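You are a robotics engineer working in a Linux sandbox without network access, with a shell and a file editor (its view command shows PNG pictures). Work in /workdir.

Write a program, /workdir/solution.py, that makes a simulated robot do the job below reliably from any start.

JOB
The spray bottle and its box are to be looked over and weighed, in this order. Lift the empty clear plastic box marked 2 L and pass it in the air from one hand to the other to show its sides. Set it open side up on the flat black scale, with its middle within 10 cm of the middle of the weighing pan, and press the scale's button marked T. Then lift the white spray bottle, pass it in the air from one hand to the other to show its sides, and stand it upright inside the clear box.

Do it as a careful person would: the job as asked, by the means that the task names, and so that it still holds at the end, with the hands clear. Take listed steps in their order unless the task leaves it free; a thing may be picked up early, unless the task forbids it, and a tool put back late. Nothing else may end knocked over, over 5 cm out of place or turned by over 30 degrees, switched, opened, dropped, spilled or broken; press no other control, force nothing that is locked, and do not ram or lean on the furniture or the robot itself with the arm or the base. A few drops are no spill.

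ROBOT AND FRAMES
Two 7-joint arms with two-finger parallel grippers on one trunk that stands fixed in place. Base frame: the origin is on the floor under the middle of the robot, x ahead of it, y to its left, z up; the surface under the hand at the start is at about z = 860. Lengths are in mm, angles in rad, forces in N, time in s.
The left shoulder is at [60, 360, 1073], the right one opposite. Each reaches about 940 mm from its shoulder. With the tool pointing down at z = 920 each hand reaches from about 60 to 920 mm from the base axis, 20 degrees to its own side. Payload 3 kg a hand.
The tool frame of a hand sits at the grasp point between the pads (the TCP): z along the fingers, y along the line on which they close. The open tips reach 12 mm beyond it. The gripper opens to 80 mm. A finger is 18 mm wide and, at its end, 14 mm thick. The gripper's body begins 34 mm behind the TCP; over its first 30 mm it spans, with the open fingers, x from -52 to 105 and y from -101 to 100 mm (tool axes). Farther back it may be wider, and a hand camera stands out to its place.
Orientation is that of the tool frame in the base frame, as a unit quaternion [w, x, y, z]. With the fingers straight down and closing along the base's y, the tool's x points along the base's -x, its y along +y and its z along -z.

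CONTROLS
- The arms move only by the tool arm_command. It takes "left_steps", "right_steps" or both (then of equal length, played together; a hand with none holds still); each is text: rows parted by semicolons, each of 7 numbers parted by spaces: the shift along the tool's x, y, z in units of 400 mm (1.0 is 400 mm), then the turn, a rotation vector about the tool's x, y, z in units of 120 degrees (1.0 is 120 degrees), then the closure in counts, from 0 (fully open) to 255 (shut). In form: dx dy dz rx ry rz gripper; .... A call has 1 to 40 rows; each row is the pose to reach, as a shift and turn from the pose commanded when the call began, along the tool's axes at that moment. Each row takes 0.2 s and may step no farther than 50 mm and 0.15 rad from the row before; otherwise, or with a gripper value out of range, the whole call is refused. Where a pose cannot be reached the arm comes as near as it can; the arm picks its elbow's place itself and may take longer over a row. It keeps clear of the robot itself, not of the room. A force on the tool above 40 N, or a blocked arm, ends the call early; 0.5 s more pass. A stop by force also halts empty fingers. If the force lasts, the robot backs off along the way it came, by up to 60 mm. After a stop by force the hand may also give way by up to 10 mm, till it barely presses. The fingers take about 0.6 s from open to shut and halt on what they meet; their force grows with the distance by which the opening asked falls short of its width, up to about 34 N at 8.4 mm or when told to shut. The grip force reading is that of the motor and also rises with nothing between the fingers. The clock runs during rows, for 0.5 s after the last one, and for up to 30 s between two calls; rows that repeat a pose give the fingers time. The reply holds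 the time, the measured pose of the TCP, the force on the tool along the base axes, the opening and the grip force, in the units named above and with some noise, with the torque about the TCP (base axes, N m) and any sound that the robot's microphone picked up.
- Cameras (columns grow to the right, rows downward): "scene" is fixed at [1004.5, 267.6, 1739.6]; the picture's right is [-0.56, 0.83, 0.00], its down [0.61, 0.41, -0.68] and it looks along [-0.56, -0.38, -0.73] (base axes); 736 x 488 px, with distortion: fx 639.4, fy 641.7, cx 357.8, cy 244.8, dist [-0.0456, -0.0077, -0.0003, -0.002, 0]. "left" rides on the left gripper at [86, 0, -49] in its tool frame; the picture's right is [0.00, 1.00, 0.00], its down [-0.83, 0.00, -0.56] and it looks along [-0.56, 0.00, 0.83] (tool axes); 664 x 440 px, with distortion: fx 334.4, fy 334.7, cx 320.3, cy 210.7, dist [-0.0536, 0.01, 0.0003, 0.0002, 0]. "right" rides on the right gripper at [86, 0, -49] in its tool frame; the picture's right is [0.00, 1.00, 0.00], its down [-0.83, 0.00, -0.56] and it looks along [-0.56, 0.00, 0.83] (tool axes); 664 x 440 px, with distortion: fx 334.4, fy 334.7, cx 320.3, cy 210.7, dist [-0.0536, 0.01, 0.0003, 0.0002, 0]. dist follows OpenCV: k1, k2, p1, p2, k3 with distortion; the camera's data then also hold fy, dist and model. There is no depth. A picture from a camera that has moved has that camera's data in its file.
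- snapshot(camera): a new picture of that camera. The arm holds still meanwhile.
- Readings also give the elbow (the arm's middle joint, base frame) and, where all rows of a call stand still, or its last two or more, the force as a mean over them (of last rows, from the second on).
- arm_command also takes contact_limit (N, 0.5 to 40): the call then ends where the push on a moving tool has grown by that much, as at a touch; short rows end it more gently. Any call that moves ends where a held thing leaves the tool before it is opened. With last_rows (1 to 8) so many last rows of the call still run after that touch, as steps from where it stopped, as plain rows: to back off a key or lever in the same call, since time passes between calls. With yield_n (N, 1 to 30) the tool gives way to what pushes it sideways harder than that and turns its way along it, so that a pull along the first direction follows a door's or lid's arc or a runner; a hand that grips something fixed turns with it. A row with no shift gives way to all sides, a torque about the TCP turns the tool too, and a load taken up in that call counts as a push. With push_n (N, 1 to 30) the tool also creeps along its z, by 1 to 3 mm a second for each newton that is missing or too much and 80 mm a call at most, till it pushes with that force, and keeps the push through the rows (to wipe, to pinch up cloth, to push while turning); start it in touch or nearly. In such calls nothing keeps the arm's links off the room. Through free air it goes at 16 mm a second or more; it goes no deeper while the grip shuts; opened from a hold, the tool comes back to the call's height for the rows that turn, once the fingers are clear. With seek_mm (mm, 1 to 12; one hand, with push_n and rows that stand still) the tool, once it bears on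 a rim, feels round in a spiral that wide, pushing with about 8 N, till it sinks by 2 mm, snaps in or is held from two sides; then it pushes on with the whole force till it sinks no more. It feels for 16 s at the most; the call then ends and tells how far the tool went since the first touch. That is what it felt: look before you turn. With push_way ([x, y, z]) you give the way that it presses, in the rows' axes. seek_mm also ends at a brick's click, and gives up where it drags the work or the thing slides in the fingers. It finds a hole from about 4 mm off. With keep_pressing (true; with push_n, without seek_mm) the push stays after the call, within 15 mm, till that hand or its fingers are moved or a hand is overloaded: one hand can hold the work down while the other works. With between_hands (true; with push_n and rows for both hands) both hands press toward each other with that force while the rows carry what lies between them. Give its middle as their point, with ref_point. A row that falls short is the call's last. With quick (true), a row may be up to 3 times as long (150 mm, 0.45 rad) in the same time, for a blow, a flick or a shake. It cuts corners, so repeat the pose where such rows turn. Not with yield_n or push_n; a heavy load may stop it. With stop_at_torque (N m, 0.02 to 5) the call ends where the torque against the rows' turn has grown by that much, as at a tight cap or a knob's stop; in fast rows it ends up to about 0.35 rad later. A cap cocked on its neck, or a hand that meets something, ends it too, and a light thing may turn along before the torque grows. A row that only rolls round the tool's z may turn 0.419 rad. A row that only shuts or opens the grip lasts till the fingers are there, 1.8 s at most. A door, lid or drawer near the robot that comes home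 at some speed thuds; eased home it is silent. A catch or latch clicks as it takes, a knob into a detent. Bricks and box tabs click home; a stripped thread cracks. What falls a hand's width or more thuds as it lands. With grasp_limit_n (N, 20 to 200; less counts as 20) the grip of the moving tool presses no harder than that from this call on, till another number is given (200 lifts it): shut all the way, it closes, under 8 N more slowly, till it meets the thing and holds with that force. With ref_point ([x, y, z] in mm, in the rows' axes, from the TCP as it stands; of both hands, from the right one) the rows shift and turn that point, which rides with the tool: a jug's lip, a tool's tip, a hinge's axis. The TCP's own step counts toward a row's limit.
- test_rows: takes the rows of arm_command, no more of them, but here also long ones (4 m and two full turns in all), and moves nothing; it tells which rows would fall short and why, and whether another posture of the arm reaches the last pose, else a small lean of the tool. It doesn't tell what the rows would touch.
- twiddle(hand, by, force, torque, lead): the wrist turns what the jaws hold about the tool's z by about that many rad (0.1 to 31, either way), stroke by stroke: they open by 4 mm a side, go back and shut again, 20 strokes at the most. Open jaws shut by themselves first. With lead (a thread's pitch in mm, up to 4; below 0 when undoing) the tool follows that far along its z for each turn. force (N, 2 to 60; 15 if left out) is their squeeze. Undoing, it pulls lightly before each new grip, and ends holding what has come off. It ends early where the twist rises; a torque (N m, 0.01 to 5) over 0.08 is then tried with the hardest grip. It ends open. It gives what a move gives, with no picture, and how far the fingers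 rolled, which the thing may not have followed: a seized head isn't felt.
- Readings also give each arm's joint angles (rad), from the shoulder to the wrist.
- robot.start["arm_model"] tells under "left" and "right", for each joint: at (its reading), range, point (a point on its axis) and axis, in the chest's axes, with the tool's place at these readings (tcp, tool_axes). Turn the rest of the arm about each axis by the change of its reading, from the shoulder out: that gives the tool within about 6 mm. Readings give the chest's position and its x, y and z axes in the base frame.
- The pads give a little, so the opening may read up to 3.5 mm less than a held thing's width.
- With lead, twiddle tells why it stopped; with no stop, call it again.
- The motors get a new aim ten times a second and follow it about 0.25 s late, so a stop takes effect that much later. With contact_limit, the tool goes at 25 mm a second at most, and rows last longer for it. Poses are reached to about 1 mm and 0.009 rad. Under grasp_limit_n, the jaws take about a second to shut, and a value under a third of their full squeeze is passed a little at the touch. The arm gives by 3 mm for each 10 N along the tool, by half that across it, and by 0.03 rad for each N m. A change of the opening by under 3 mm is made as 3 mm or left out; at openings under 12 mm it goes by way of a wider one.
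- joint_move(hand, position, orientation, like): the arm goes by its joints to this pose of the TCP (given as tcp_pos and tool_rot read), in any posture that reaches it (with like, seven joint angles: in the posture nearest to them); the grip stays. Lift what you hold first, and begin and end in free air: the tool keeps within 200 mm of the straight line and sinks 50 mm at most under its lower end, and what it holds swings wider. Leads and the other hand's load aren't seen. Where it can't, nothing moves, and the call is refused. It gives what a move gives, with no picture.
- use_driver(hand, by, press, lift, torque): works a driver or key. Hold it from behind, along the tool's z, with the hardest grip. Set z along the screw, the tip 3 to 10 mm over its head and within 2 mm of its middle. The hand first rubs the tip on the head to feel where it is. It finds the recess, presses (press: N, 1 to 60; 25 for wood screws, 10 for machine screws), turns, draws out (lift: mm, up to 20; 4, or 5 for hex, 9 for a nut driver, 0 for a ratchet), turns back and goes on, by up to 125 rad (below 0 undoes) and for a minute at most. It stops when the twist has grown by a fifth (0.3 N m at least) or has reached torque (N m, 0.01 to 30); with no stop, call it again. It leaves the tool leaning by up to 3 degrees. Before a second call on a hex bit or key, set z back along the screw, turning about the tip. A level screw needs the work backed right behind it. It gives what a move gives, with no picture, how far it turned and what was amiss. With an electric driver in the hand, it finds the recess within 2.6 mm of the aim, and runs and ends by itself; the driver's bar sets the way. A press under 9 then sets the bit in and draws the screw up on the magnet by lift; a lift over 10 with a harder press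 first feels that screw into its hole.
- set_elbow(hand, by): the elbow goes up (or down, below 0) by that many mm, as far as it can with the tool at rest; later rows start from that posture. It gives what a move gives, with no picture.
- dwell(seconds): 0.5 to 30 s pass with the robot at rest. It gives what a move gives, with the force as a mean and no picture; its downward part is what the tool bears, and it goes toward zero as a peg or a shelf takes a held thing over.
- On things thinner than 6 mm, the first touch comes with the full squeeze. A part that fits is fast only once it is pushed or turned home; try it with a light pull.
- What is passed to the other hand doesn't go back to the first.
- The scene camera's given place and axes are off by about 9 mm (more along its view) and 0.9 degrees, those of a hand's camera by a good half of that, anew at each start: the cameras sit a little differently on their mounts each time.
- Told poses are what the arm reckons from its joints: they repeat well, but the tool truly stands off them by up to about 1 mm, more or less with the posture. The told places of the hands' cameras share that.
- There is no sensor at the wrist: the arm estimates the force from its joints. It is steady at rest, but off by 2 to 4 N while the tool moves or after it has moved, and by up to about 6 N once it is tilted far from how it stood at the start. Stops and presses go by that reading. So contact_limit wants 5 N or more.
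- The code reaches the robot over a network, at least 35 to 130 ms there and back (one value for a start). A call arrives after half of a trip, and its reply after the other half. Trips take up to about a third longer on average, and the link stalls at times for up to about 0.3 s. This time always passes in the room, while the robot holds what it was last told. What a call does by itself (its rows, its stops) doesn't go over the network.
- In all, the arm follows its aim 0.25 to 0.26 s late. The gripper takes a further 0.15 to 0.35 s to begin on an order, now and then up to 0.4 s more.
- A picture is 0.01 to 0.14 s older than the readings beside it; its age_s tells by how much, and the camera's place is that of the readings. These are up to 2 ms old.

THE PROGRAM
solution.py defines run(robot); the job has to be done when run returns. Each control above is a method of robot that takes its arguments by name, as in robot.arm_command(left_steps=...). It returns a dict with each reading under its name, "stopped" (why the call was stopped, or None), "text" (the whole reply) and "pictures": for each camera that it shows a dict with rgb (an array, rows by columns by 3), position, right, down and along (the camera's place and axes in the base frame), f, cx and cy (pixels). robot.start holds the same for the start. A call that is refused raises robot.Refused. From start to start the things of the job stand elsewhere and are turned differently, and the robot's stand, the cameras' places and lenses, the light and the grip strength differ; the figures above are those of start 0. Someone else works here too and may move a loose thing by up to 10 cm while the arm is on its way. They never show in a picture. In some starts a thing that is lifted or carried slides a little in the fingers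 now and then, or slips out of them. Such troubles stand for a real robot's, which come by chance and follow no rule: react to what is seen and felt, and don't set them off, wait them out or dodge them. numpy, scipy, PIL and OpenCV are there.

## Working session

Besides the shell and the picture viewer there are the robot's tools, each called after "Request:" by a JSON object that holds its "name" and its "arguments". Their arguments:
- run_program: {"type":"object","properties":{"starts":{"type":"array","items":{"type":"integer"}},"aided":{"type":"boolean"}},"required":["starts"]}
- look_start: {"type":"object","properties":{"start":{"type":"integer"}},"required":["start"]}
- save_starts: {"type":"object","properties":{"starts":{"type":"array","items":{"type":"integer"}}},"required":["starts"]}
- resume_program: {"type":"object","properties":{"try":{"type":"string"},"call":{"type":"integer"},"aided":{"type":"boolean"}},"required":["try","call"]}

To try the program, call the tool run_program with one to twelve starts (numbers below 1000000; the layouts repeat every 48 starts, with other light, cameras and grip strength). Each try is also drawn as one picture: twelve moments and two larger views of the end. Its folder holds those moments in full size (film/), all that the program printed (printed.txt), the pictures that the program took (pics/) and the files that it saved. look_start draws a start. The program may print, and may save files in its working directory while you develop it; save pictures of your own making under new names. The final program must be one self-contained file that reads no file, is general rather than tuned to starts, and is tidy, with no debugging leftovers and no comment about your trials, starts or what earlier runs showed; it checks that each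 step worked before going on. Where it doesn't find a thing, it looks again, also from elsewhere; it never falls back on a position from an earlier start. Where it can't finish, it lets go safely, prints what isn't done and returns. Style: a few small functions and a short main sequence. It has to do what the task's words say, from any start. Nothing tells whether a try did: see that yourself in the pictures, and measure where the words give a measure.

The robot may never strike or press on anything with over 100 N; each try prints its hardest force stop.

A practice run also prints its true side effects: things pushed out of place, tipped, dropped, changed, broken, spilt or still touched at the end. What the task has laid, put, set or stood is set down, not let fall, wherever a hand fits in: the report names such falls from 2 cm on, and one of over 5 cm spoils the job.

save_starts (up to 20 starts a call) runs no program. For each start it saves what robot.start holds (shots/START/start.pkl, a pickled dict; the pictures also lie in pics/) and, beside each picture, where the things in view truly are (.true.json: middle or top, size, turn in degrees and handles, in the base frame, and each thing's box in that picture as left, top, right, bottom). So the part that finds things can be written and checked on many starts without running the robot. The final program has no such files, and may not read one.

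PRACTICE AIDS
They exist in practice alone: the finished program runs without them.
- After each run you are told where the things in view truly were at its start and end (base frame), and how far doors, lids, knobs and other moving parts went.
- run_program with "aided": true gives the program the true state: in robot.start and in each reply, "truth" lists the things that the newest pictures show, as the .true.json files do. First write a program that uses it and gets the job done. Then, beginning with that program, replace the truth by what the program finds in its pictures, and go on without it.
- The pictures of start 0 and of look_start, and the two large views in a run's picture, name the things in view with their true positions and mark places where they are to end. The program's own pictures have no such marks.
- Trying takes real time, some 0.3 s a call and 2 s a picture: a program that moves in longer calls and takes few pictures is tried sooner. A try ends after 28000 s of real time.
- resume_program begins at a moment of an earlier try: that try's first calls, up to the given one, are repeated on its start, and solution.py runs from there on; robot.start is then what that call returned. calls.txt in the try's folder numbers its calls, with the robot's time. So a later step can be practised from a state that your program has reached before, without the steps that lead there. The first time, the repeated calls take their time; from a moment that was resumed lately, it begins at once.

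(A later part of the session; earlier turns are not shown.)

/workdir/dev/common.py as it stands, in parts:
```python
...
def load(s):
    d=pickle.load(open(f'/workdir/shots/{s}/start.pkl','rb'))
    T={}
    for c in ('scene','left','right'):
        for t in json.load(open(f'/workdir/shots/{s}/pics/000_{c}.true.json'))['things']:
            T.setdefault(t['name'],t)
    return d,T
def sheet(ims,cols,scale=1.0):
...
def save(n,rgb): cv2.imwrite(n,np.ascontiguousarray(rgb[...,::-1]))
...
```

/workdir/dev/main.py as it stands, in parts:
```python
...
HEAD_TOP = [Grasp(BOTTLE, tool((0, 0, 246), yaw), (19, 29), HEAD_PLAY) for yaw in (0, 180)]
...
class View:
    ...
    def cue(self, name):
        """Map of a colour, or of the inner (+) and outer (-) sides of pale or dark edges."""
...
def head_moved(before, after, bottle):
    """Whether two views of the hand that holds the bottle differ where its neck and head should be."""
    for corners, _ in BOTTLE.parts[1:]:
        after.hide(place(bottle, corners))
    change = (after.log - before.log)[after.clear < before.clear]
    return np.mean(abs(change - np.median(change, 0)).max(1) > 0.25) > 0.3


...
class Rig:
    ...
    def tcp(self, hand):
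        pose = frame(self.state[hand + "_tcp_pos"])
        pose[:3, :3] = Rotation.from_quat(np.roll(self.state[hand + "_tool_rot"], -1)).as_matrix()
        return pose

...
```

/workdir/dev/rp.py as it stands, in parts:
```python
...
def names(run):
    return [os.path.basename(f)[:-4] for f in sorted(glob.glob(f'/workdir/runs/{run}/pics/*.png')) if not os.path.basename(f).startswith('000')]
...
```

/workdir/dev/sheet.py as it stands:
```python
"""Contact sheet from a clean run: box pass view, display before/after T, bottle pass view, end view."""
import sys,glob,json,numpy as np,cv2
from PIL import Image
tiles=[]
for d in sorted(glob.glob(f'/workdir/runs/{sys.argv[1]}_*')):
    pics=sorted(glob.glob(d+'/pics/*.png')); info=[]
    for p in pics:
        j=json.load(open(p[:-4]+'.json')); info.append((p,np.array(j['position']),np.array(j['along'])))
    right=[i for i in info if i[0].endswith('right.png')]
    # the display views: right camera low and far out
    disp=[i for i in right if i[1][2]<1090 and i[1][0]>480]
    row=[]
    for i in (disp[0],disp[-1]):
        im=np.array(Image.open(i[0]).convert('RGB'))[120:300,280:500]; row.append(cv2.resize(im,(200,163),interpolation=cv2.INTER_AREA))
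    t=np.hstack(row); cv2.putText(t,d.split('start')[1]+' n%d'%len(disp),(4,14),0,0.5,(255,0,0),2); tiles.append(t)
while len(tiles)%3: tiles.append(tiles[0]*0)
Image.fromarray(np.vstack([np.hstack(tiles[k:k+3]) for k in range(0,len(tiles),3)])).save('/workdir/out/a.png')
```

View /workdir/out/a.png

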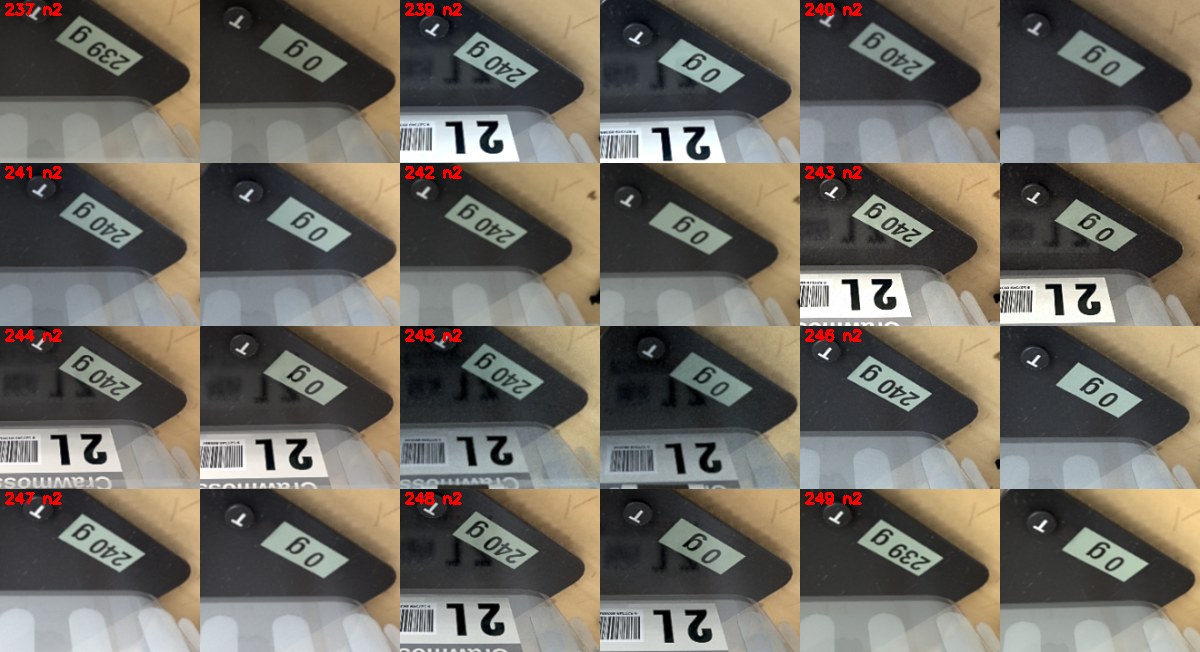

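View /workdir/runs/048_start245/film.png

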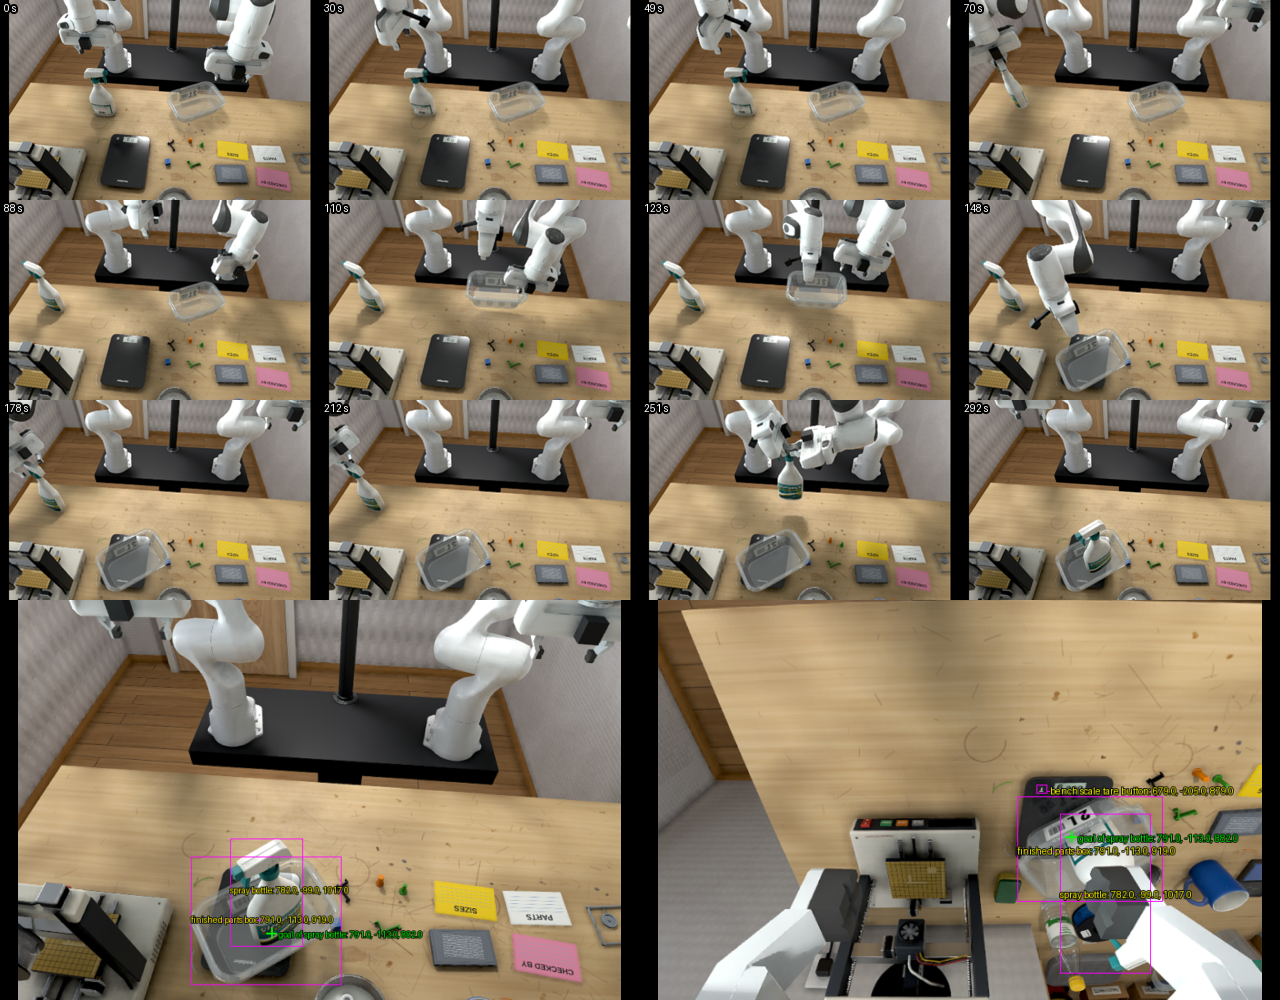

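```bash
cd /workdir; cat > dev/t26.py <<'E'
import sys,glob,json; sys.path.insert(0,'/workdir/dev')
import numpy as np, cv2, main as m, rp
from numpy.linalg import inv,norm
from common import sheet, save
ims=[]
for d in sorted(glob.glob(f'/workdir/runs/{sys.argv[1]}_*')):
    run=d.split('/')[-1]; ns=rp.names(run); out=[]
    P=[np.array(json.load(open(f'{d}/pics/{n}.json'))['position']) for n in ns]
    for k in range(len(ns)-1):
        if ns[k][4:]==ns[k+1][4:] and norm(P[k+1]-P[k]-(0,0,44))<6:
            a,b=(rp.load(run,n,opening=24) for n in ns[k:k+2])
            lean=np.degrees(np.arccos(-b.tcp[2,2])); teal=a.cue('teal').sum()
            g=m.HEAD_BACK if lean>50 else m.HEAD_FRONT if lean>15 else m.HEAD_TOP[int(teal>3000)]
            r=m.head_moved(a,b,b.tcp@inv(g.pose)); c=(b.log-a.log)[b.clear<a.clear]
            v=np.mean(abs(c-np.median(c,0)).max(1)>.25); out.append('%.2f'%v)
            if v>.15:
                for x in (a,b):
                    im=x.rgb.copy(); cv2.putText(im,run[-3:]+' '+x.name,(5,28),0,.9,(255,0,255),2); ims.append(im)
    print(run,out)
if ims: save('/workdir/out/a.png',sheet(ims,4,.45))
E
python3 dev/t26.py 048
```

```text
048_start237 ['0.00', '0.04']
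048_start239 ['0.03', '0.02']
048_start240 ['0.00', '0.01']
048_start241 ['0.01', '0.06']
048_start242 ['0.06', '0.03']
048_start243 ['0.02', '0.02']
048_start244 ['0.05', '0.06']
048_start245 ['0.56', '0.02', '0.70', '0.08']
048_start246 ['0.04', '0.01']
048_start247 ['0.01', '0.01']
048_start248 ['0.01', '0.02']
048_start249 ['0.00', '0.04']/workdir/dev/t26.py:12: RuntimeWarning: invalid value encountered in arccos
  lean=np.degrees(np.arccos(-b.tcp[2,2])); teal=a.cue('teal').sum()
```

View /workdir/out/a.png

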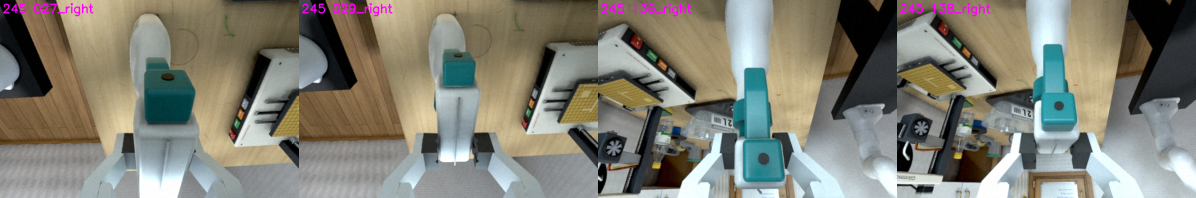

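```bash
cd /workdir; md5sum solution.py; grep -n -i -E "trial|start [0-9]|debug|open\(|import (os|sys|pickle|time)|truth" solution.py; grep -n "print(" solution.py
```

```text
905462344c7197b4b886e8a21fcdde93  solution.py
609:            print(f"The {name} slid in the {hand} hand and is taken anew.")
821:        print("Could not clear the hands:", why)
822:    print("Not done:", "; ".join(step.__doc__ for step in JOB if step not in rig.done))
836:            print(f"Trouble while trying to {step.__doc__}: {why}")
840:    print("Done: the bottle stands in the tared box on the scale.")
```

Request:
{"name": "run_program", "arguments": {"starts": [250,251,252,253,254,255,256,257,258,259,260,261]}}

```text
start 250: the program ran to its end; ended at 266 s after 140 calls; force stops 0; side effects: none; picture: runs/049_start250/film.png
truly, at the start (base frame, mm): finished parts box middle [430.0, 308.0, 901.0], turned 56.0 degrees; bench scale pan top [733.0, -150.0, 878.0], turned -90.0 degrees; bench scale tare button middle [629.0, -205.0, 879.0], slid to -0.0 (shut 0.0, open 2.0); spray bottle middle [419.0, -247.0, 995.0], turned -2.0 degrees; tray top [430.0, 308.0, 864.0], turned 56.0 degrees; spray bottle trigger middle [383.0, -246.0, 1085.0], turned to -0.0 degrees (shut 0.0, open 20.0); index card middle [630.0, 285.0, 861.0], turned -94.0 degrees; printed base plate middle [735.0, 265.0, 866.0], turned -86.0 degrees; printed peg middle [620.0, 155.0, 875.0], turned -90.0 degrees; filament scrap middle [633.0, -278.0, 861.0], turned -60.0 degrees; index card middle [635.0, 435.0, 861.0], turned -87.0 degrees; thick printed peg middle [605.0, 105.0, 875.0], turned -90.0 degrees; bench scale middle [715.0, -150.0, 869.0], turned -90.0 degrees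; printed hook middle [701.0, 121.0, 864.0], turned -65.0 degrees; index card middle [740.0, 430.0, 861.0], turned -97.0 degrees; filament scrap middle [829.0, 349.0, 861.0], turned -110.0 degrees
truly, at the end (base frame, mm): finished parts box middle [740.0, -118.0, 919.0], turned 126.0 degrees; bench scale pan top [733.0, -150.0, 878.0], turned -90.0 degrees; bench scale tare button middle [629.0, -205.0, 879.0], slid to -0.0 (shut 0.0, open 2.0); spray bottle middle [732.0, -101.0, 1017.0], turned 134.0 degrees; tray top [740.0, -118.0, 882.0], turned 126.0 degrees; spray bottle trigger middle [757.0, -127.0, 1107.0], turned to -0.0 degrees (shut 0.0, open 20.0)
truly, parts that move: bench scale tare button slides from 0 (shut) to 2 (open) mm: -0 at the start, -0 to 2 on the way, -0 at the end; spray bottle trigger turns from 0 (shut) to 20 (open) degrees: -0 at the start, -0 to -0 on the way, -0 at the end; print head slides from 0 (shut) to 100 (open) mm: 90 at the start, 90 to 90 on the way, 90 at the end; printer file button slides from 0 (shut) to 2 (open) mm: -0 at the start, -0 to -0 on the way, -0 at the end; printer spool turns from 0 (shut) to 360 (open) degrees: -0 at the start, -0 to -0 on the way, -0 at the end; printer heat button slides from 0 (shut) to 2 (open) mm: -0 at the start, -0 to -0 on the way, -0 at the end; printer print button slides from 0 (shut) to 2 (open) mm: -0 at the start, -0 to -0 on the way, -0 at the end; printer power switch turns from -11 (shut) to 11 (open) degrees: -11 at the start, -11 to -11 on the way, -11 at the end
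Trouble while trying to pass the bottle from the right hand to the left: the bottle slipped out of the right hand
The bottle slid in the right hand and is taken anew.
Done: the bottle stands in the tared box on the scale.

start 251: the program ran to its end; ended at 227 s after 116 calls; force stops 0; side effects: none; picture: runs/049_start251/film.png
truly, at the start (base frame, mm): finished parts box middle [508.0, 112.0, 901.0], turned -89.0 degrees; bench scale pan top [833.0, -150.0, 878.0], turned -90.0 degrees; bench scale tare button middle [729.0, -205.0, 879.0], slid to -0.0 (shut 0.0, open 2.0); spray bottle middle [524.0, -309.0, 995.0], turned 41.0 degrees; tray top [508.0, 112.0, 864.0], turned -89.0 degrees; spray bottle trigger middle [496.0, -333.0, 1085.0], turned to -0.0 degrees (shut 0.0, open 20.0); printed peg middle [720.0, 155.0, 875.0], turned -90.0 degrees; thick printed peg middle [705.0, 105.0, 875.0], turned -90.0 degrees; index card middle [730.0, 285.0, 861.0], turned -94.0 degrees; filament scrap middle [733.0, -278.0, 861.0], turned -60.0 degrees; printed hook middle [731.0, 34.0, 864.0], turned -140.0 degrees; printed hook middle [801.0, 121.0, 864.0], turned -65.0 degrees; printed base plate middle [835.0, 265.0, 866.0], turned -86.0 degrees; index card middle [735.0, 435.0, 861.0], turned -87.0 degrees; printed test cube middle [810.0, 15.0, 870.0], turned -75.0 degrees; bench scale middle [815.0, -150.0, 869.0], turned -90.0 degrees
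truly, at the end (base frame, mm): finished parts box middle [837.0, -116.0, 919.0], turned -54.0 degrees; bench scale pan top [833.0, -150.0, 878.0], turned -90.0 degrees; bench scale tare button middle [729.0, -205.0, 879.0], slid to -0.0 (shut 0.0, open 2.0); spray bottle middle [827.0, -100.0, 1017.0], turned 134.0 degrees; tray top [837.0, -116.0, 882.0], turned -54.0 degrees
truly, parts that move: bench scale tare button slides from 0 (shut) to 2 (open) mm: -0 at the start, -0 to 2 on the way, -0 at the end; spray bottle trigger turns from 0 (shut) to 20 (open) degrees: -0 at the start, -0 to -0 on the way, -0 at the end; printer file button slides from 0 (shut) to 2 (open) mm: -0 at the start, -0 to -0 on the way, -0 at the end; printer heat button slides from 0 (shut) to 2 (open) mm: -0 at the start, -0 to -0 on the way, -0 at the end; printer print button slides from 0 (shut) to 2 (open) mm: -0 at the start, -0 to -0 on the way, -0 at the end; print head slides from 0 (shut) to 100 (open) mm: 90 at the start, 90 to 90 on the way, 90 at the end; printer power switch turns from -11 (shut) to 11 (open) degrees: -11 at the start, -11 to -11 on the way, -11 at the end; print bed slides from -32 (shut) to 32 (open) mm: 0 at the start, 0 to 0 on the way, 0 at the end
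Done: the bottle stands in the tared box on the scale.

start 252: the program ran to its end; ended at 273 s after 134 calls; force stops 1, the hardest at 53 N; side effects: none; picture: runs/049_start252/film.png
truly, at the start (base frame, mm): finished parts box middle [554.0, 184.0, 901.0], turned -112.0 degrees; bench scale pan top [833.0, -150.0, 878.0], turned -90.0 degrees; bench scale tare button middle [729.0, -205.0, 879.0], slid to -0.0 (shut 0.0, open 2.0); spray bottle middle [573.0, -151.0, 995.0], turned 130.0 degrees; tray top [554.0, 184.0, 864.0], turned -112.0 degrees; spray bottle trigger middle [596.0, -179.0, 1085.0], turned to -0.0 degrees (shut 0.0, open 20.0); printed peg middle [720.0, 155.0, 875.0], turned -90.0 degrees; thick printed peg middle [705.0, 105.0, 875.0], turned -90.0 degrees; index card middle [730.0, 285.0, 861.0], turned -94.0 degrees; filament scrap middle [733.0, -278.0, 861.0], turned -60.0 degrees; printed hook middle [731.0, 34.0, 864.0], turned -140.0 degrees; index card middle [735.0, 435.0, 861.0], turned -87.0 degrees; printed hook middle [801.0, 121.0, 864.0], turned -65.0 degrees; bench scale middle [815.0, -150.0, 869.0], turned -90.0 degrees
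truly, at the end (base frame, mm): finished parts box middle [841.0, -118.0, 919.0], turned -55.0 degrees; bench scale pan top [836.0, -151.0, 878.0], turned -90.0 degrees; bench scale tare button middle [732.0, -205.0, 879.0], slid to -0.0 (shut 0.0, open 2.0); spray bottle middle [829.0, -102.0, 1017.0], turned 133.0 degrees; tray top [841.0, -118.0, 882.0], turned -55.0 degrees
truly, parts that move: bench scale tare button slides from 0 (shut) to 2 (open) mm: -0 at the start, -0 to 2 on the way, -0 at the end; spray bottle trigger turns from 0 (shut) to 20 (open) degrees: -0 at the start, -0 to -0 on the way, -0 at the end; printer file button slides from 0 (shut) to 2 (open) mm: -0 at the start, -0 to -0 on the way, -0 at the end; printer power switch turns from -11 (shut) to 11 (open) degrees: -11 at the start, -11 to -11 on the way, -11 at the end; print head slides from 0 (shut) to 100 (open) mm: 90 at the start, 90 to 90 on the way, 90 at the end; print bed slides from -32 (shut) to 32 (open) mm: 0 at the start, 0 to 0 on the way, 0 at the end; printer spool turns from 0 (shut) to 360 (open) degrees: -0 at the start, -0 to -0 on the way, -0 at the end; printer carriage slides from -55 (shut) to 30 (open) mm: 0 at the start, 0 to 0 on the way, 0 at the end
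Trouble while trying to set the box on the scale: stopped in row 13 (right hand): the force on the tool passed its limit at 53 N (the readings are from after the stop); the commanded pose is now the measured one
Done: the bottle stands in the tared box on the scale.

start 253: the program ran to its end; ended at 225 s after 110 calls; force stops 0; side effects: none; picture: runs/049_start253/film.png
truly, at the start (base frame, mm): finished parts box middle [500.0, 298.0, 901.0], turned 110.0 degrees; bench scale pan top [783.0, -150.0, 878.0], turned -90.0 degrees; bench scale tare button middle [679.0, -205.0, 879.0], slid to -0.0 (shut 0.0, open 2.0); spray bottle middle [508.0, -255.0, 995.0], turned -113.0 degrees; tray top [500.0, 298.0, 864.0], turned 110.0 degrees; spray bottle trigger middle [522.0, -221.0, 1085.0], turned to -0.0 degrees (shut 0.0, open 20.0); index card middle [680.0, 285.0, 861.0], turned -94.0 degrees; printed peg middle [670.0, 155.0, 875.0], turned -90.0 degrees; thick printed peg middle [655.0, 105.0, 875.0], turned -90.0 degrees; filament scrap middle [683.0, -278.0, 861.0], turned -60.0 degrees; printed base plate middle [785.0, 265.0, 866.0], turned -86.0 degrees; print head middle [891.0, -451.0, 1080.0], slid to 90.0 (shut 0.0, open 100.0); printed hook middle [751.0, 121.0, 864.0], turned -65.0 degrees; index card middle [685.0, 435.0, 861.0], turned -87.0 degrees; bench scale middle [765.0, -150.0, 869.0], turned -90.0 degrees; printer file button middle [752.0, -444.0, 889.0], slid to -0.0 (shut 0.0, open 2.0)
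truly, at the end (base frame, mm): finished parts box middle [790.0, -119.0, 919.0], turned 126.0 degrees; bench scale pan top [783.0, -150.0, 878.0], turned -90.0 degrees; bench scale tare button middle [679.0, -205.0, 879.0], slid to -0.0 (shut 0.0, open 2.0); spray bottle middle [781.0, -104.0, 1017.0], turned 135.0 degrees; tray top [790.0, -119.0, 882.0], turned 126.0 degrees
truly, parts that move: bench scale tare button slides from 0 (shut) to 2 (open) mm: -0 at the start, -0 to 2 on the way, -0 at the end; spray bottle trigger turns from 0 (shut) to 20 (open) degrees: -0 at the start, -0 to -0 on the way, -0 at the end; print head slides from 0 (shut) to 100 (open) mm: 90 at the start, 90 to 90 on the way, 90 at the end; printer file button slides from 0 (shut) to 2 (open) mm: -0 at the start, -0 to -0 on the way, -0 at the end; printer spool turns from 0 (shut) to 360 (open) degrees: -0 at the start, -0 to -0 on the way, -0 at the end; printer heat button slides from 0 (shut) to 2 (open) mm: -0 at the start, -0 to -0 on the way, -0 at the end; print bed slides from -32 (shut) to 32 (open) mm: 0 at the start, 0 to 0 on the way, 0 at the end; printer carriage slides from -55 (shut) to 30 (open) mm: 0 at the start, 0 to 0 on the way, 0 at the end
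Done: the bottle stands in the tared box on the scale.

start 254: the program ran to its end; ended at 221 s after 105 calls; force stops 0; side effects: none; picture: runs/049_start254/film.png
truly, at the start (base frame, mm): finished parts box middle [444.0, 173.0, 901.0], turned -97.0 degrees; bench scale pan top [733.0, -150.0, 878.0], turned -90.0 degrees; bench scale tare button middle [629.0, -205.0, 879.0], slid to -0.0 (shut 0.0, open 2.0); spray bottle middle [378.0, -207.0, 995.0], turned 87.0 degrees; tray top [444.0, 173.0, 864.0], turned -97.0 degrees; spray bottle trigger middle [376.0, -243.0, 1085.0], turned to -0.0 degrees (shut 0.0, open 20.0); thick printed peg middle [605.0, 105.0, 875.0], turned -90.0 degrees; printed peg middle [620.0, 155.0, 875.0], turned -90.0 degrees; printed hook middle [701.0, 121.0, 864.0], turned -65.0 degrees; printed hook middle [631.0, 34.0, 864.0], turned -140.0 degrees; index card middle [630.0, 285.0, 861.0], turned -94.0 degrees; printed test cube middle [710.0, 15.0, 870.0], turned -75.0 degrees; printed base plate middle [735.0, 265.0, 866.0], turned -86.0 degrees; filament scrap middle [633.0, -278.0, 861.0], turned -60.0 degrees; print head middle [841.0, -452.0, 1080.0], slid to 90.0 (shut 0.0, open 100.0); washer middle [855.0, 45.0, 875.0], turned -90.0 degrees
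truly, at the end (base frame, mm): finished parts box middle [740.0, -116.0, 919.0], turned -55.0 degrees; bench scale pan top [733.0, -150.0, 878.0], turned -90.0 degrees; bench scale tare button middle [629.0, -205.0, 879.0], slid to -0.0 (shut 0.0, open 2.0); spray bottle middle [731.0, -101.0, 1017.0], turned 133.0 degrees; tray top [740.0, -116.0, 882.0], turned -55.0 degrees; spray bottle trigger middle [756.0, -128.0, 1107.0], turned to -0.0 degrees (shut 0.0, open 20.0)
truly, parts that move: bench scale tare button slides from 0 (shut) to 2 (open) mm: -0 at the start, -0 to 2 on the way, -0 at the end; spray bottle trigger turns from 0 (shut) to 20 (open) degrees: -0 at the start, -0 to -0 on the way, -0 at the end; print head slides from 0 (shut) to 100 (open) mm: 90 at the start, 90 to 90 on the way, 90 at the end; printer file button slides from 0 (shut) to 2 (open) mm: -0 at the start, -0 to -0 on the way, -0 at the end; printer spool turns from 0 (shut) to 360 (open) degrees: -0 at the start, -0 to -0 on the way, -0 at the end; printer power switch turns from -11 (shut) to 11 (open) degrees: -11 at the start, -11 to -11 on the way, -11 at the end; print bed slides from -32 (shut) to 32 (open) mm: 0 at the start, 0 to 0 on the way, 0 at the end; printer carriage slides from -55 (shut) to 30 (open) mm: 0 at the start, 0 to 0 on the way, 0 at the end
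Done: the bottle stands in the tared box on the scale.

start 255: the program ran to its end; ended at 229 s after 108 calls; force stops 0; side effects: none; picture: runs/049_start255/film.png
truly, at the start (base frame, mm): finished parts box middle [543.0, 239.0, 901.0], turned -64.0 degrees; bench scale pan top [833.0, -200.0, 878.0], turned -90.0 degrees; bench scale tare button middle [729.0, -255.0, 879.0], slid to -0.0 (shut 0.0, open 2.0); spray bottle middle [614.0, -271.0, 995.0], turned 88.0 degrees; tray top [543.0, 239.0, 864.0], turned -64.0 degrees; spray bottle trigger middle [613.0, -308.0, 1085.0], turned to -0.0 degrees (shut 0.0, open 20.0); filament scrap middle [733.0, -328.0, 861.0], turned -60.0 degrees; printed peg middle [720.0, 105.0, 875.0], turned -90.0 degrees; thick printed peg middle [705.0, 55.0, 875.0], turned -90.0 degrees; bench scale middle [815.0, -200.0, 869.0], turned -90.0 degrees; index card middle [730.0, 235.0, 861.0], turned -94.0 degrees; printer file button middle [802.0, -494.0, 889.0], slid to -0.0 (shut 0.0, open 2.0); printed hook middle [731.0, -16.0, 864.0], turned -140.0 degrees; printed hook middle [801.0, 71.0, 864.0], turned -65.0 degrees
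truly, at the end (base frame, mm): finished parts box middle [838.0, -167.0, 919.0], turned -54.0 degrees; bench scale pan top [833.0, -200.0, 878.0], turned -90.0 degrees; bench scale tare button middle [729.0, -255.0, 879.0], slid to -0.0 (shut 0.0, open 2.0); spray bottle middle [828.0, -154.0, 1017.0], turned 135.0 degrees; tray top [838.0, -167.0, 882.0], turned -54.0 degrees
truly, parts that move: bench scale tare button slides from 0 (shut) to 2 (open) mm: -0 at the start, -0 to 2 on the way, -0 at the end; spray bottle trigger turns from 0 (shut) to 20 (open) degrees: -0 at the start, -0 to -0 on the way, -0 at the end; printer file button slides from 0 (shut) to 2 (open) mm: -0 at the start, -0 to -0 on the way, -0 at the end; print head slides from 0 (shut) to 100 (open) mm: 90 at the start, 90 to 90 on the way, 90 at the end; printer heat button slides from 0 (shut) to 2 (open) mm: -0 at the start, -0 to -0 on the way, -0 at the end; printer print button slides from 0 (shut) to 2 (open) mm: -0 at the start, -0 to -0 on the way, -0 at the end; print bed slides from -32 (shut) to 32 (open) mm: 0 at the start, 0 to 0 on the way, 0 at the end; printer power switch turns from -11 (shut) to 11 (open) degrees: -11 at the start, -11 to -11 on the way, -11 at the end
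Done: the bottle stands in the tared box on the scale.

start 256: the program ran to its end; ended at 222 s after 108 calls; force stops 0; side effects: none; picture: runs/049_start256/film.png
truly, at the start (base frame, mm): finished parts box middle [447.0, 257.0, 901.0], turned 171.0 degrees; bench scale pan top [733.0, -150.0, 878.0], turned -90.0 degrees; bench scale tare button middle [629.0, -205.0, 879.0], slid to -0.0 (shut 0.0, open 2.0); spray bottle middle [547.0, -109.0, 995.0], turned 85.0 degrees; tray top [447.0, 257.0, 864.0], turned 171.0 degrees; spray bottle trigger middle [543.0, -145.0, 1085.0], turned to -0.0 degrees (shut 0.0, open 20.0); filament scrap middle [633.0, -278.0, 861.0], turned -60.0 degrees; bench scale middle [715.0, -150.0, 869.0], turned -90.0 degrees; index card middle [630.0, 285.0, 861.0], turned -94.0 degrees; index card middle [635.0, 435.0, 861.0], turned -87.0 degrees; printed hook middle [631.0, 34.0, 864.0], turned -140.0 degrees; printed base plate middle [735.0, 265.0, 866.0], turned -86.0 degrees; printed peg middle [620.0, 155.0, 875.0], turned -90.0 degrees; printed test cube middle [710.0, 15.0, 870.0], turned -75.0 degrees; index card middle [740.0, 430.0, 861.0], turned -97.0 degrees; thick printed peg middle [605.0, 105.0, 875.0], turned -90.0 degrees
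truly, at the end (base frame, mm): finished parts box middle [742.0, -115.0, 919.0], turned -55.0 degrees; bench scale tare button middle [629.0, -205.0, 879.0], slid to -0.0 (shut 0.0, open 2.0); spray bottle middle [730.0, -102.0, 1017.0], turned 133.0 degrees; tray top [742.0, -115.0, 882.0], turned -55.0 degrees; spray bottle trigger middle [755.0, -128.0, 1107.0], turned to -0.0 degrees (shut 0.0, open 20.0)
truly, parts that move: bench scale tare button slides from 0 (shut) to 2 (open) mm: -0 at the start, -0 to 2 on the way, -0 at the end; spray bottle trigger turns from 0 (shut) to 20 (open) degrees: -0 at the start, -0 to -0 on the way, -0 at the end; print head slides from 0 (shut) to 100 (open) mm: 90 at the start, 90 to 90 on the way, 90 at the end; printer file button slides from 0 (shut) to 2 (open) mm: -0 at the start, -0 to -0 on the way, -0 at the end; printer spool turns from 0 (shut) to 360 (open) degrees: -0 at the start, -0 to -0 on the way, -0 at the end; printer power switch turns from -11 (shut) to 11 (open) degrees: -11 at the start, -11 to -11 on the way, -11 at the end; print bed slides from -32 (shut) to 32 (open) mm: 0 at the start, 0 to 0 on the way, 0 at the end; printer carriage slides from -55 (shut) to 30 (open) mm: 0 at the start, 0 to 0 on the way, 0 at the end
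Done: the bottle stands in the tared box on the scale.

start 257: the program ran to its end; ended at 221 s after 110 calls; force stops 0; side effects: none; picture: runs/049_start257/film.png
truly, at the start (base frame, mm): finished parts box middle [564.0, 198.0, 901.0], turned -102.0 degrees; bench scale pan top [833.0, -150.0, 878.0], turned -90.0 degrees; bench scale tare button middle [729.0, -205.0, 879.0], slid to -0.0 (shut 0.0, open 2.0); spray bottle middle [525.0, -318.0, 995.0], turned -39.0 degrees; tray top [564.0, 198.0, 864.0], turned -102.0 degrees; spray bottle trigger middle [496.0, -296.0, 1085.0], turned to -0.0 degrees (shut 0.0, open 20.0); thick printed peg middle [705.0, 105.0, 875.0], turned -90.0 degrees; printed peg middle [720.0, 155.0, 875.0], turned -90.0 degrees; printed hook middle [731.0, 34.0, 864.0], turned -140.0 degrees; filament scrap middle [733.0, -278.0, 861.0], turned -60.0 degrees; index card middle [730.0, 285.0, 861.0], turned -94.0 degrees; printed hook middle [801.0, 121.0, 864.0], turned -65.0 degrees; printed test cube middle [810.0, 15.0, 870.0], turned -75.0 degrees; printed base plate middle [835.0, 265.0, 866.0], turned -86.0 degrees; printer file button middle [802.0, -444.0, 889.0], slid to -0.0 (shut 0.0, open 2.0); printer heat button middle [802.0, -476.0, 889.0], slid to -0.0 (shut 0.0, open 2.0)
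truly, at the end (base frame, mm): finished parts box middle [839.0, -117.0, 919.0], turned -54.0 degrees; bench scale pan top [833.0, -150.0, 878.0], turned -90.0 degrees; bench scale tare button middle [729.0, -205.0, 879.0], slid to -0.0 (shut 0.0, open 2.0); spray bottle middle [831.0, -103.0, 1017.0], turned 134.0 degrees; tray top [839.0, -117.0, 882.0], turned -54.0 degrees
truly, parts that move: bench scale tare button slides from 0 (shut) to 2 (open) mm: -0 at the start, -0 to 2 on the way, -0 at the end; spray bottle trigger turns from 0 (shut) to 20 (open) degrees: -0 at the start, -0 to -0 on the way, -0 at the end; printer file button slides from 0 (shut) to 2 (open) mm: -0 at the start, -0 to -0 on the way, -0 at the end; printer heat button slides from 0 (shut) to 2 (open) mm: -0 at the start, -0 to -0 on the way, -0 at the end; print head slides from 0 (shut) to 100 (open) mm: 90 at the start, 90 to 90 on the way, 90 at the end; printer print button slides from 0 (shut) to 2 (open) mm: -0 at the start, -0 to -0 on the way, -0 at the end; printer power switch turns from -11 (shut) to 11 (open) degrees: -11 at the start, -11 to -11 on the way, -11 at the end; print bed slides from -32 (shut) to 32 (open) mm: 0 at the start, 0 to 0 on the way, 0 at the end
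Done: the bottle stands in the tared box on the scale.

start 258: the program ran to its end; ended at 220 s after 106 calls; force stops 0; side effects: none; picture: runs/049_start258/film.png
truly, at the start (base frame, mm): finished parts box middle [516.0, 159.0, 901.0], turned 94.0 degrees; bench scale pan top [833.0, -150.0, 878.0], turned -90.0 degrees; bench scale tare button middle [729.0, -205.0, 879.0], slid to -0.0 (shut 0.0, open 2.0); spray bottle middle [472.0, -277.0, 995.0], turned 144.0 degrees; tray top [516.0, 159.0, 864.0], turned 94.0 degrees; spray bottle trigger middle [502.0, -298.0, 1085.0], turned to -0.0 degrees (shut 0.0, open 20.0); printed peg middle [720.0, 155.0, 875.0], turned -90.0 degrees; thick printed peg middle [705.0, 105.0, 875.0], turned -90.0 degrees; index card middle [730.0, 285.0, 861.0], turned -94.0 degrees; printed hook middle [731.0, 34.0, 864.0], turned -140.0 degrees; printed hook middle [801.0, 121.0, 864.0], turned -65.0 degrees; printed base plate middle [835.0, 265.0, 866.0], turned -86.0 degrees; printed test cube middle [810.0, 15.0, 870.0], turned -75.0 degrees; index card middle [735.0, 435.0, 861.0], turned -87.0 degrees; washer middle [955.0, 45.0, 875.0], turned -90.0 degrees; index card middle [840.0, 430.0, 861.0], turned -97.0 degrees
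truly, at the end (base frame, mm): finished parts box middle [837.0, -117.0, 919.0], turned 126.0 degrees; bench scale pan top [833.0, -150.0, 878.0], turned -90.0 degrees; bench scale tare button middle [729.0, -205.0, 879.0], slid to -0.0 (shut 0.0, open 2.0); spray bottle middle [828.0, -100.0, 1017.0], turned 134.0 degrees; tray top [837.0, -117.0, 882.0], turned 126.0 degrees
truly, parts that move: bench scale tare button slides from 0 (shut) to 2 (open) mm: -0 at the start, -0 to 2 on the way, -0 at the end; spray bottle trigger turns from 0 (shut) to 20 (open) degrees: -0 at the start, -0 to -0 on the way, -0 at the end; printer file button slides from 0 (shut) to 2 (open) mm: -0 at the start, -0 to -0 on the way, -0 at the end; print head slides from 0 (shut) to 100 (open) mm: 90 at the start, 90 to 90 on the way, 90 at the end; print bed slides from -32 (shut) to 32 (open) mm: 0 at the start, 0 to 0 on the way, 0 at the end; printer spool turns from 0 (shut) to 360 (open) degrees: -0 at the start, -0 to -0 on the way, -0 at the end; printer power switch turns from -11 (shut) to 11 (open) degrees: -11 at the start, -11 to -11 on the way, -11 at the end; printer print button slides from 0 (shut) to 2 (open) mm: -0 at the start, -0 to -0 on the way, -0 at the end
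Done: the bottle stands in the tared box on the scale.

start 259: the program ran to its end; ended at 221 s after 107 calls; force stops 0; side effects: none; picture: runs/049_start259/film.png
truly, at the start (base frame, mm): finished parts box middle [442.0, 111.0, 901.0], turned 62.0 degrees; bench scale pan top [733.0, -150.0, 878.0], turned -90.0 degrees; bench scale tare button middle [629.0, -205.0, 879.0], slid to -0.0 (shut 0.0, open 2.0); spray bottle middle [371.0, -162.0, 995.0], turned -27.0 degrees; tray top [442.0, 111.0, 864.0], turned 62.0 degrees; spray bottle trigger middle [338.0, -145.0, 1085.0], turned to -0.0 degrees (shut 0.0, open 20.0); filament scrap middle [633.0, -278.0, 861.0], turned -60.0 degrees; thick printed peg middle [605.0, 105.0, 875.0], turned -90.0 degrees; bench scale middle [715.0, -150.0, 869.0], turned -90.0 degrees; printed peg middle [620.0, 155.0, 875.0], turned -90.0 degrees; printed hook middle [631.0, 34.0, 864.0], turned -140.0 degrees; printer file button middle [702.0, -444.0, 889.0], slid to -0.0 (shut 0.0, open 2.0); print head middle [841.0, -452.0, 1080.0], slid to 90.0 (shut 0.0, open 100.0); index card middle [630.0, 285.0, 861.0], turned -94.0 degrees; printed hook middle [701.0, 121.0, 864.0], turned -65.0 degrees; printer heat button middle [702.0, -476.0, 889.0], slid to -0.0 (shut 0.0, open 2.0)
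truly, at the end (base frame, mm): finished parts box middle [740.0, -117.0, 919.0], turned 126.0 degrees; bench scale pan top [733.0, -150.0, 878.0], turned -90.0 degrees; bench scale tare button middle [629.0, -205.0, 879.0], slid to -0.0 (shut 0.0, open 2.0); spray bottle middle [729.0, -103.0, 1017.0], turned 134.0 degrees; tray top [740.0, -117.0, 882.0], turned 126.0 degrees; spray bottle trigger middle [755.0, -129.0, 1107.0], turned to -0.0 degrees (shut 0.0, open 20.0)
truly, parts that move: bench scale tare button slides from 0 (shut) to 2 (open) mm: -0 at the start, -0 to 2 on the way, -0 at the end; spray bottle trigger turns from 0 (shut) to 20 (open) degrees: -0 at the start, -0 to -0 on the way, -0 at the end; printer file button slides from 0 (shut) to 2 (open) mm: -0 at the start, -0 to -0 on the way, -0 at the end; print head slides from 0 (shut) to 100 (open) mm: 90 at the start, 90 to 90 on the way, 90 at the end; printer heat button slides from 0 (shut) to 2 (open) mm: -0 at the start, -0 to -0 on the way, -0 at the end; printer spool turns from 0 (shut) to 360 (open) degrees: -0 at the start, -0 to -0 on the way, -0 at the end; printer power switch turns from -11 (shut) to 11 (open) degrees: -11 at the start, -11 to -11 on the way, -11 at the end; print bed slides from -32 (shut) to 32 (open) mm: 0 at the start, 0 to 0 on the way, 0 at the end
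Done: the bottle stands in the tared box on the scale.

start 260: the program ran to its end; ended at 219 s after 109 calls; force stops 0; side effects: none; picture: runs/049_start260/film.png
truly, at the start (base frame, mm): finished parts box middle [486.0, 148.0, 901.0], turned -163.0 degrees; bench scale pan top [783.0, -200.0, 878.0], turned -90.0 degrees; bench scale tare button middle [679.0, -255.0, 879.0], slid to -0.0 (shut 0.0, open 2.0); spray bottle middle [523.0, -235.0, 995.0], turned 160.0 degrees; tray top [486.0, 148.0, 864.0], turned -163.0 degrees; spray bottle trigger middle [558.0, -247.0, 1085.0], turned to -0.0 degrees (shut 0.0, open 20.0); filament scrap middle [683.0, -328.0, 861.0], turned -60.0 degrees; printer file button middle [752.0, -494.0, 889.0], slid to -0.0 (shut 0.0, open 2.0); printer heat button middle [752.0, -526.0, 889.0], slid to -0.0 (shut 0.0, open 2.0); print head middle [891.0, -501.0, 1080.0], slid to 90.0 (shut 0.0, open 100.0); printer print button middle [752.0, -558.0, 889.0], slid to -0.0 (shut 0.0, open 2.0); bench scale middle [765.0, -200.0, 869.0], turned -90.0 degrees; index card middle [680.0, 235.0, 861.0], turned -94.0 degrees; printed peg middle [670.0, 105.0, 875.0], turned -90.0 degrees; printer power switch middle [751.0, -598.0, 888.0], turned to -11.0 degrees (shut -11.0, open 11.0); thick printed peg middle [655.0, 55.0, 875.0], turned -90.0 degrees
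truly, at the end (base frame, mm): finished parts box middle [789.0, -169.0, 919.0], turned -54.0 degrees; bench scale pan top [783.0, -200.0, 878.0], turned -90.0 degrees; bench scale tare button middle [679.0, -255.0, 879.0], slid to -0.0 (shut 0.0, open 2.0); spray bottle middle [780.0, -155.0, 1017.0], turned 134.0 degrees; tray top [789.0, -169.0, 882.0], turned -54.0 degrees
truly, parts that move: bench scale tare button slides from 0 (shut) to 2 (open) mm: -0 at the start, -0 to 2 on the way, -0 at the end; spray bottle trigger turns from 0 (shut) to 20 (open) degrees: -0 at the start, -0 to -0 on the way, -0 at the end; printer file button slides from 0 (shut) to 2 (open) mm: -0 at the start, -0 to -0 on the way, -0 at the end; printer heat button slides from 0 (shut) to 2 (open) mm: -0 at the start, -0 to -0 on the way, -0 at the end; print head slides from 0 (shut) to 100 (open) mm: 90 at the start, 90 to 90 on the way, 90 at the end; printer print button slides from 0 (shut) to 2 (open) mm: -0 at the start, -0 to -0 on the way, -0 at the end; printer power switch turns from -11 (shut) to 11 (open) degrees: -11 at the start, -11 to -11 on the way, -11 at the end; printer spool turns from 0 (shut) to 360 (open) degrees: -0 at the start, -0 to -0 on the way, -0 at the end
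Done: the bottle stands in the tared box on the scale.

start 261: the program ran to its end; ended at 242 s after 123 calls; force stops 0; side effects: none; picture: runs/049_start261/film.png
truly, at the start (base frame, mm): finished parts box middle [464.0, 47.0, 901.0], turned -82.0 degrees; bench scale pan top [783.0, -150.0, 878.0], turned -90.0 degrees; bench scale tare button middle [679.0, -205.0, 879.0], slid to -0.0 (shut 0.0, open 2.0); spray bottle middle [582.0, -264.0, 995.0], turned -124.0 degrees; spray bottle trigger middle [603.0, -234.0, 1085.0], turned to -0.0 degrees (shut 0.0, open 20.0); thick printed peg middle [655.0, 105.0, 875.0], turned -90.0 degrees; printed peg middle [670.0, 155.0, 875.0], turned -90.0 degrees; printed hook middle [681.0, 34.0, 864.0], turned -140.0 degrees; printed hook middle [751.0, 121.0, 864.0], turned -65.0 degrees; printed test cube middle [760.0, 15.0, 870.0], turned -75.0 degrees; index card middle [680.0, 285.0, 861.0], turned -94.0 degrees; printed base plate middle [785.0, 265.0, 866.0], turned -86.0 degrees; washer middle [905.0, 45.0, 875.0], turned -90.0 degrees; bench scale middle [765.0, -150.0, 869.0], turned -90.0 degrees; parts dish middle [930.0, 50.0, 881.0], turned -90.0 degrees; nut middle [940.0, 70.0, 878.0], turned -80.0 degrees
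truly, at the end (base frame, mm): finished parts box middle [789.0, -118.0, 919.0], turned -55.0 degrees; bench scale pan top [783.0, -150.0, 878.0], turned -90.0 degrees; bench scale tare button middle [679.0, -205.0, 879.0], slid to -0.0 (shut 0.0, open 2.0); spray bottle middle [782.0, -101.0, 1017.0], turned 134.0 degrees; tray top [789.0, -118.0, 882.0], turned -55.0 degrees
truly, parts that move: bench scale tare button slides from 0 (shut) to 2 (open) mm: -0 at the start, -0 to 2 on the way, -0 at the end; spray bottle trigger turns from 0 (shut) to 20 (open) degrees: -0 at the start, -0 to -0 on the way, -0 at the end; print head slides from 0 (shut) to 100 (open) mm: 90 at the start, 90 to 90 on the way, 90 at the end; printer file button slides from 0 (shut) to 2 (open) mm: -0 at the start, -0 to -0 on the way, -0 at the end; printer heat button slides from 0 (shut) to 2 (open) mm: -0 at the start, -0 to -0 on the way, -0 at the end; printer print button slides from 0 (shut) to 2 (open) mm: -0 at the start, -0 to -0 on the way, -0 at the end; printer spool turns from 0 (shut) to 360 (open) degrees: -0 at the start, -0 to -0 on the way, -0 at the end; print bed slides from -32 (shut) to 32 (open) mm: 0 at the start, 0 to 0 on the way, 0 at the end
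Trouble while trying to stand the bottle out of the way to the scale: the bottle slipped out of the right hand
Done: the bottle stands in the tared box on the scale.
```

```bash
cd /workdir && md5sum solution.py && python3 dev/sheet.py 049 && ls runs/049_start252 && cat runs/049_start252/printed.txt && cat runs/049_start252/calls.txt | head -80
```

```text
905462344c7197b4b886e8a21fcdde93  solution.py
calls.txt
film
film.png
pics
printed.txt
solution.py
Trouble while trying to set the box on the scale: stopped in row 13 (right hand): the force on the tool passed its limit at 53 N (the readings are from after the stop); the commanded pose is now the measured one
Done: the bottle stands in the tared box on the scale.
1 2.0 s arm_command
2 4.1 s arm_command
3 7.1 s arm_command
4 7.1 s snapshot
5 7.2 s snapshot
6 10.0 s arm_command
7 10.0 s snapshot
8 10.1 s snapshot
9 12.8 s arm_command
10 12.9 s snapshot
11 12.9 s snapshot
12 16.1 s arm_command
13 16.2 s snapshot
14 16.2 s snapshot
15 30.6 s arm_command
16 30.6 s snapshot
17 32.5 s arm_command
18 32.5 s snapshot
19 34.4 s arm_command
20 34.4 s snapshot
21 37.4 s arm_command
22 39.5 s arm_command
23 39.6 s snapshot
24 41.8 s arm_command
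25 41.8 s snapshot
26 44.2 s arm_command
27 48.5 s arm_command
28 51.6 s arm_command
29 53.8 s arm_command
30 56.1 s arm_command
31 56.2 s snapshot
32 59.6 s arm_command
33 63.0 s arm_command
34 63.0 s snapshot
35 65.7 s arm_command
36 65.7 s snapshot
37 67.5 s arm_command
38 67.6 s snapshot
39 70.6 s arm_command
40 72.5 s arm_command
41 72.6 s snapshot
42 74.7 s arm_command
43 78.1 s arm_command
44 80.0 s arm_command
45 82.6 s arm_command
46 86.5 s arm_command
47 86.6 s snapshot
48 89.2 s arm_command
49 93.5 s arm_command
50 95.6 s arm_command
51 97.8 s arm_command
52 100.1 s arm_command
53 102.3 s arm_command
54 104.8 s arm_command
55 108.2 s arm_command
56 108.2 s snapshot
57 111.3 s arm_command
58 113.7 s arm_command
59 116.8 s arm_command
60 118.4 s arm_command
61 121.6 s arm_command
62 123.8 s arm_command
63 125.0 s arm_command
64 127.3 s arm_command
65 129.3 s arm_command
66 131.6 s arm_command
67 134.2 s arm_command
68 138.1 s arm_command
69 142.1 s arm_command
70 142.1 s snapshot
71 144.8 s arm_command
72 144.8 s snapshot
73 146.6 s arm_command
74 146.7 s snapshot
75 150.0 s arm_command
76 152.1 s arm_command
77 152.2 s snapshot
78 154.3 s arm_command
79 157.7 s arm_command
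80 161.2 s arm_command
```

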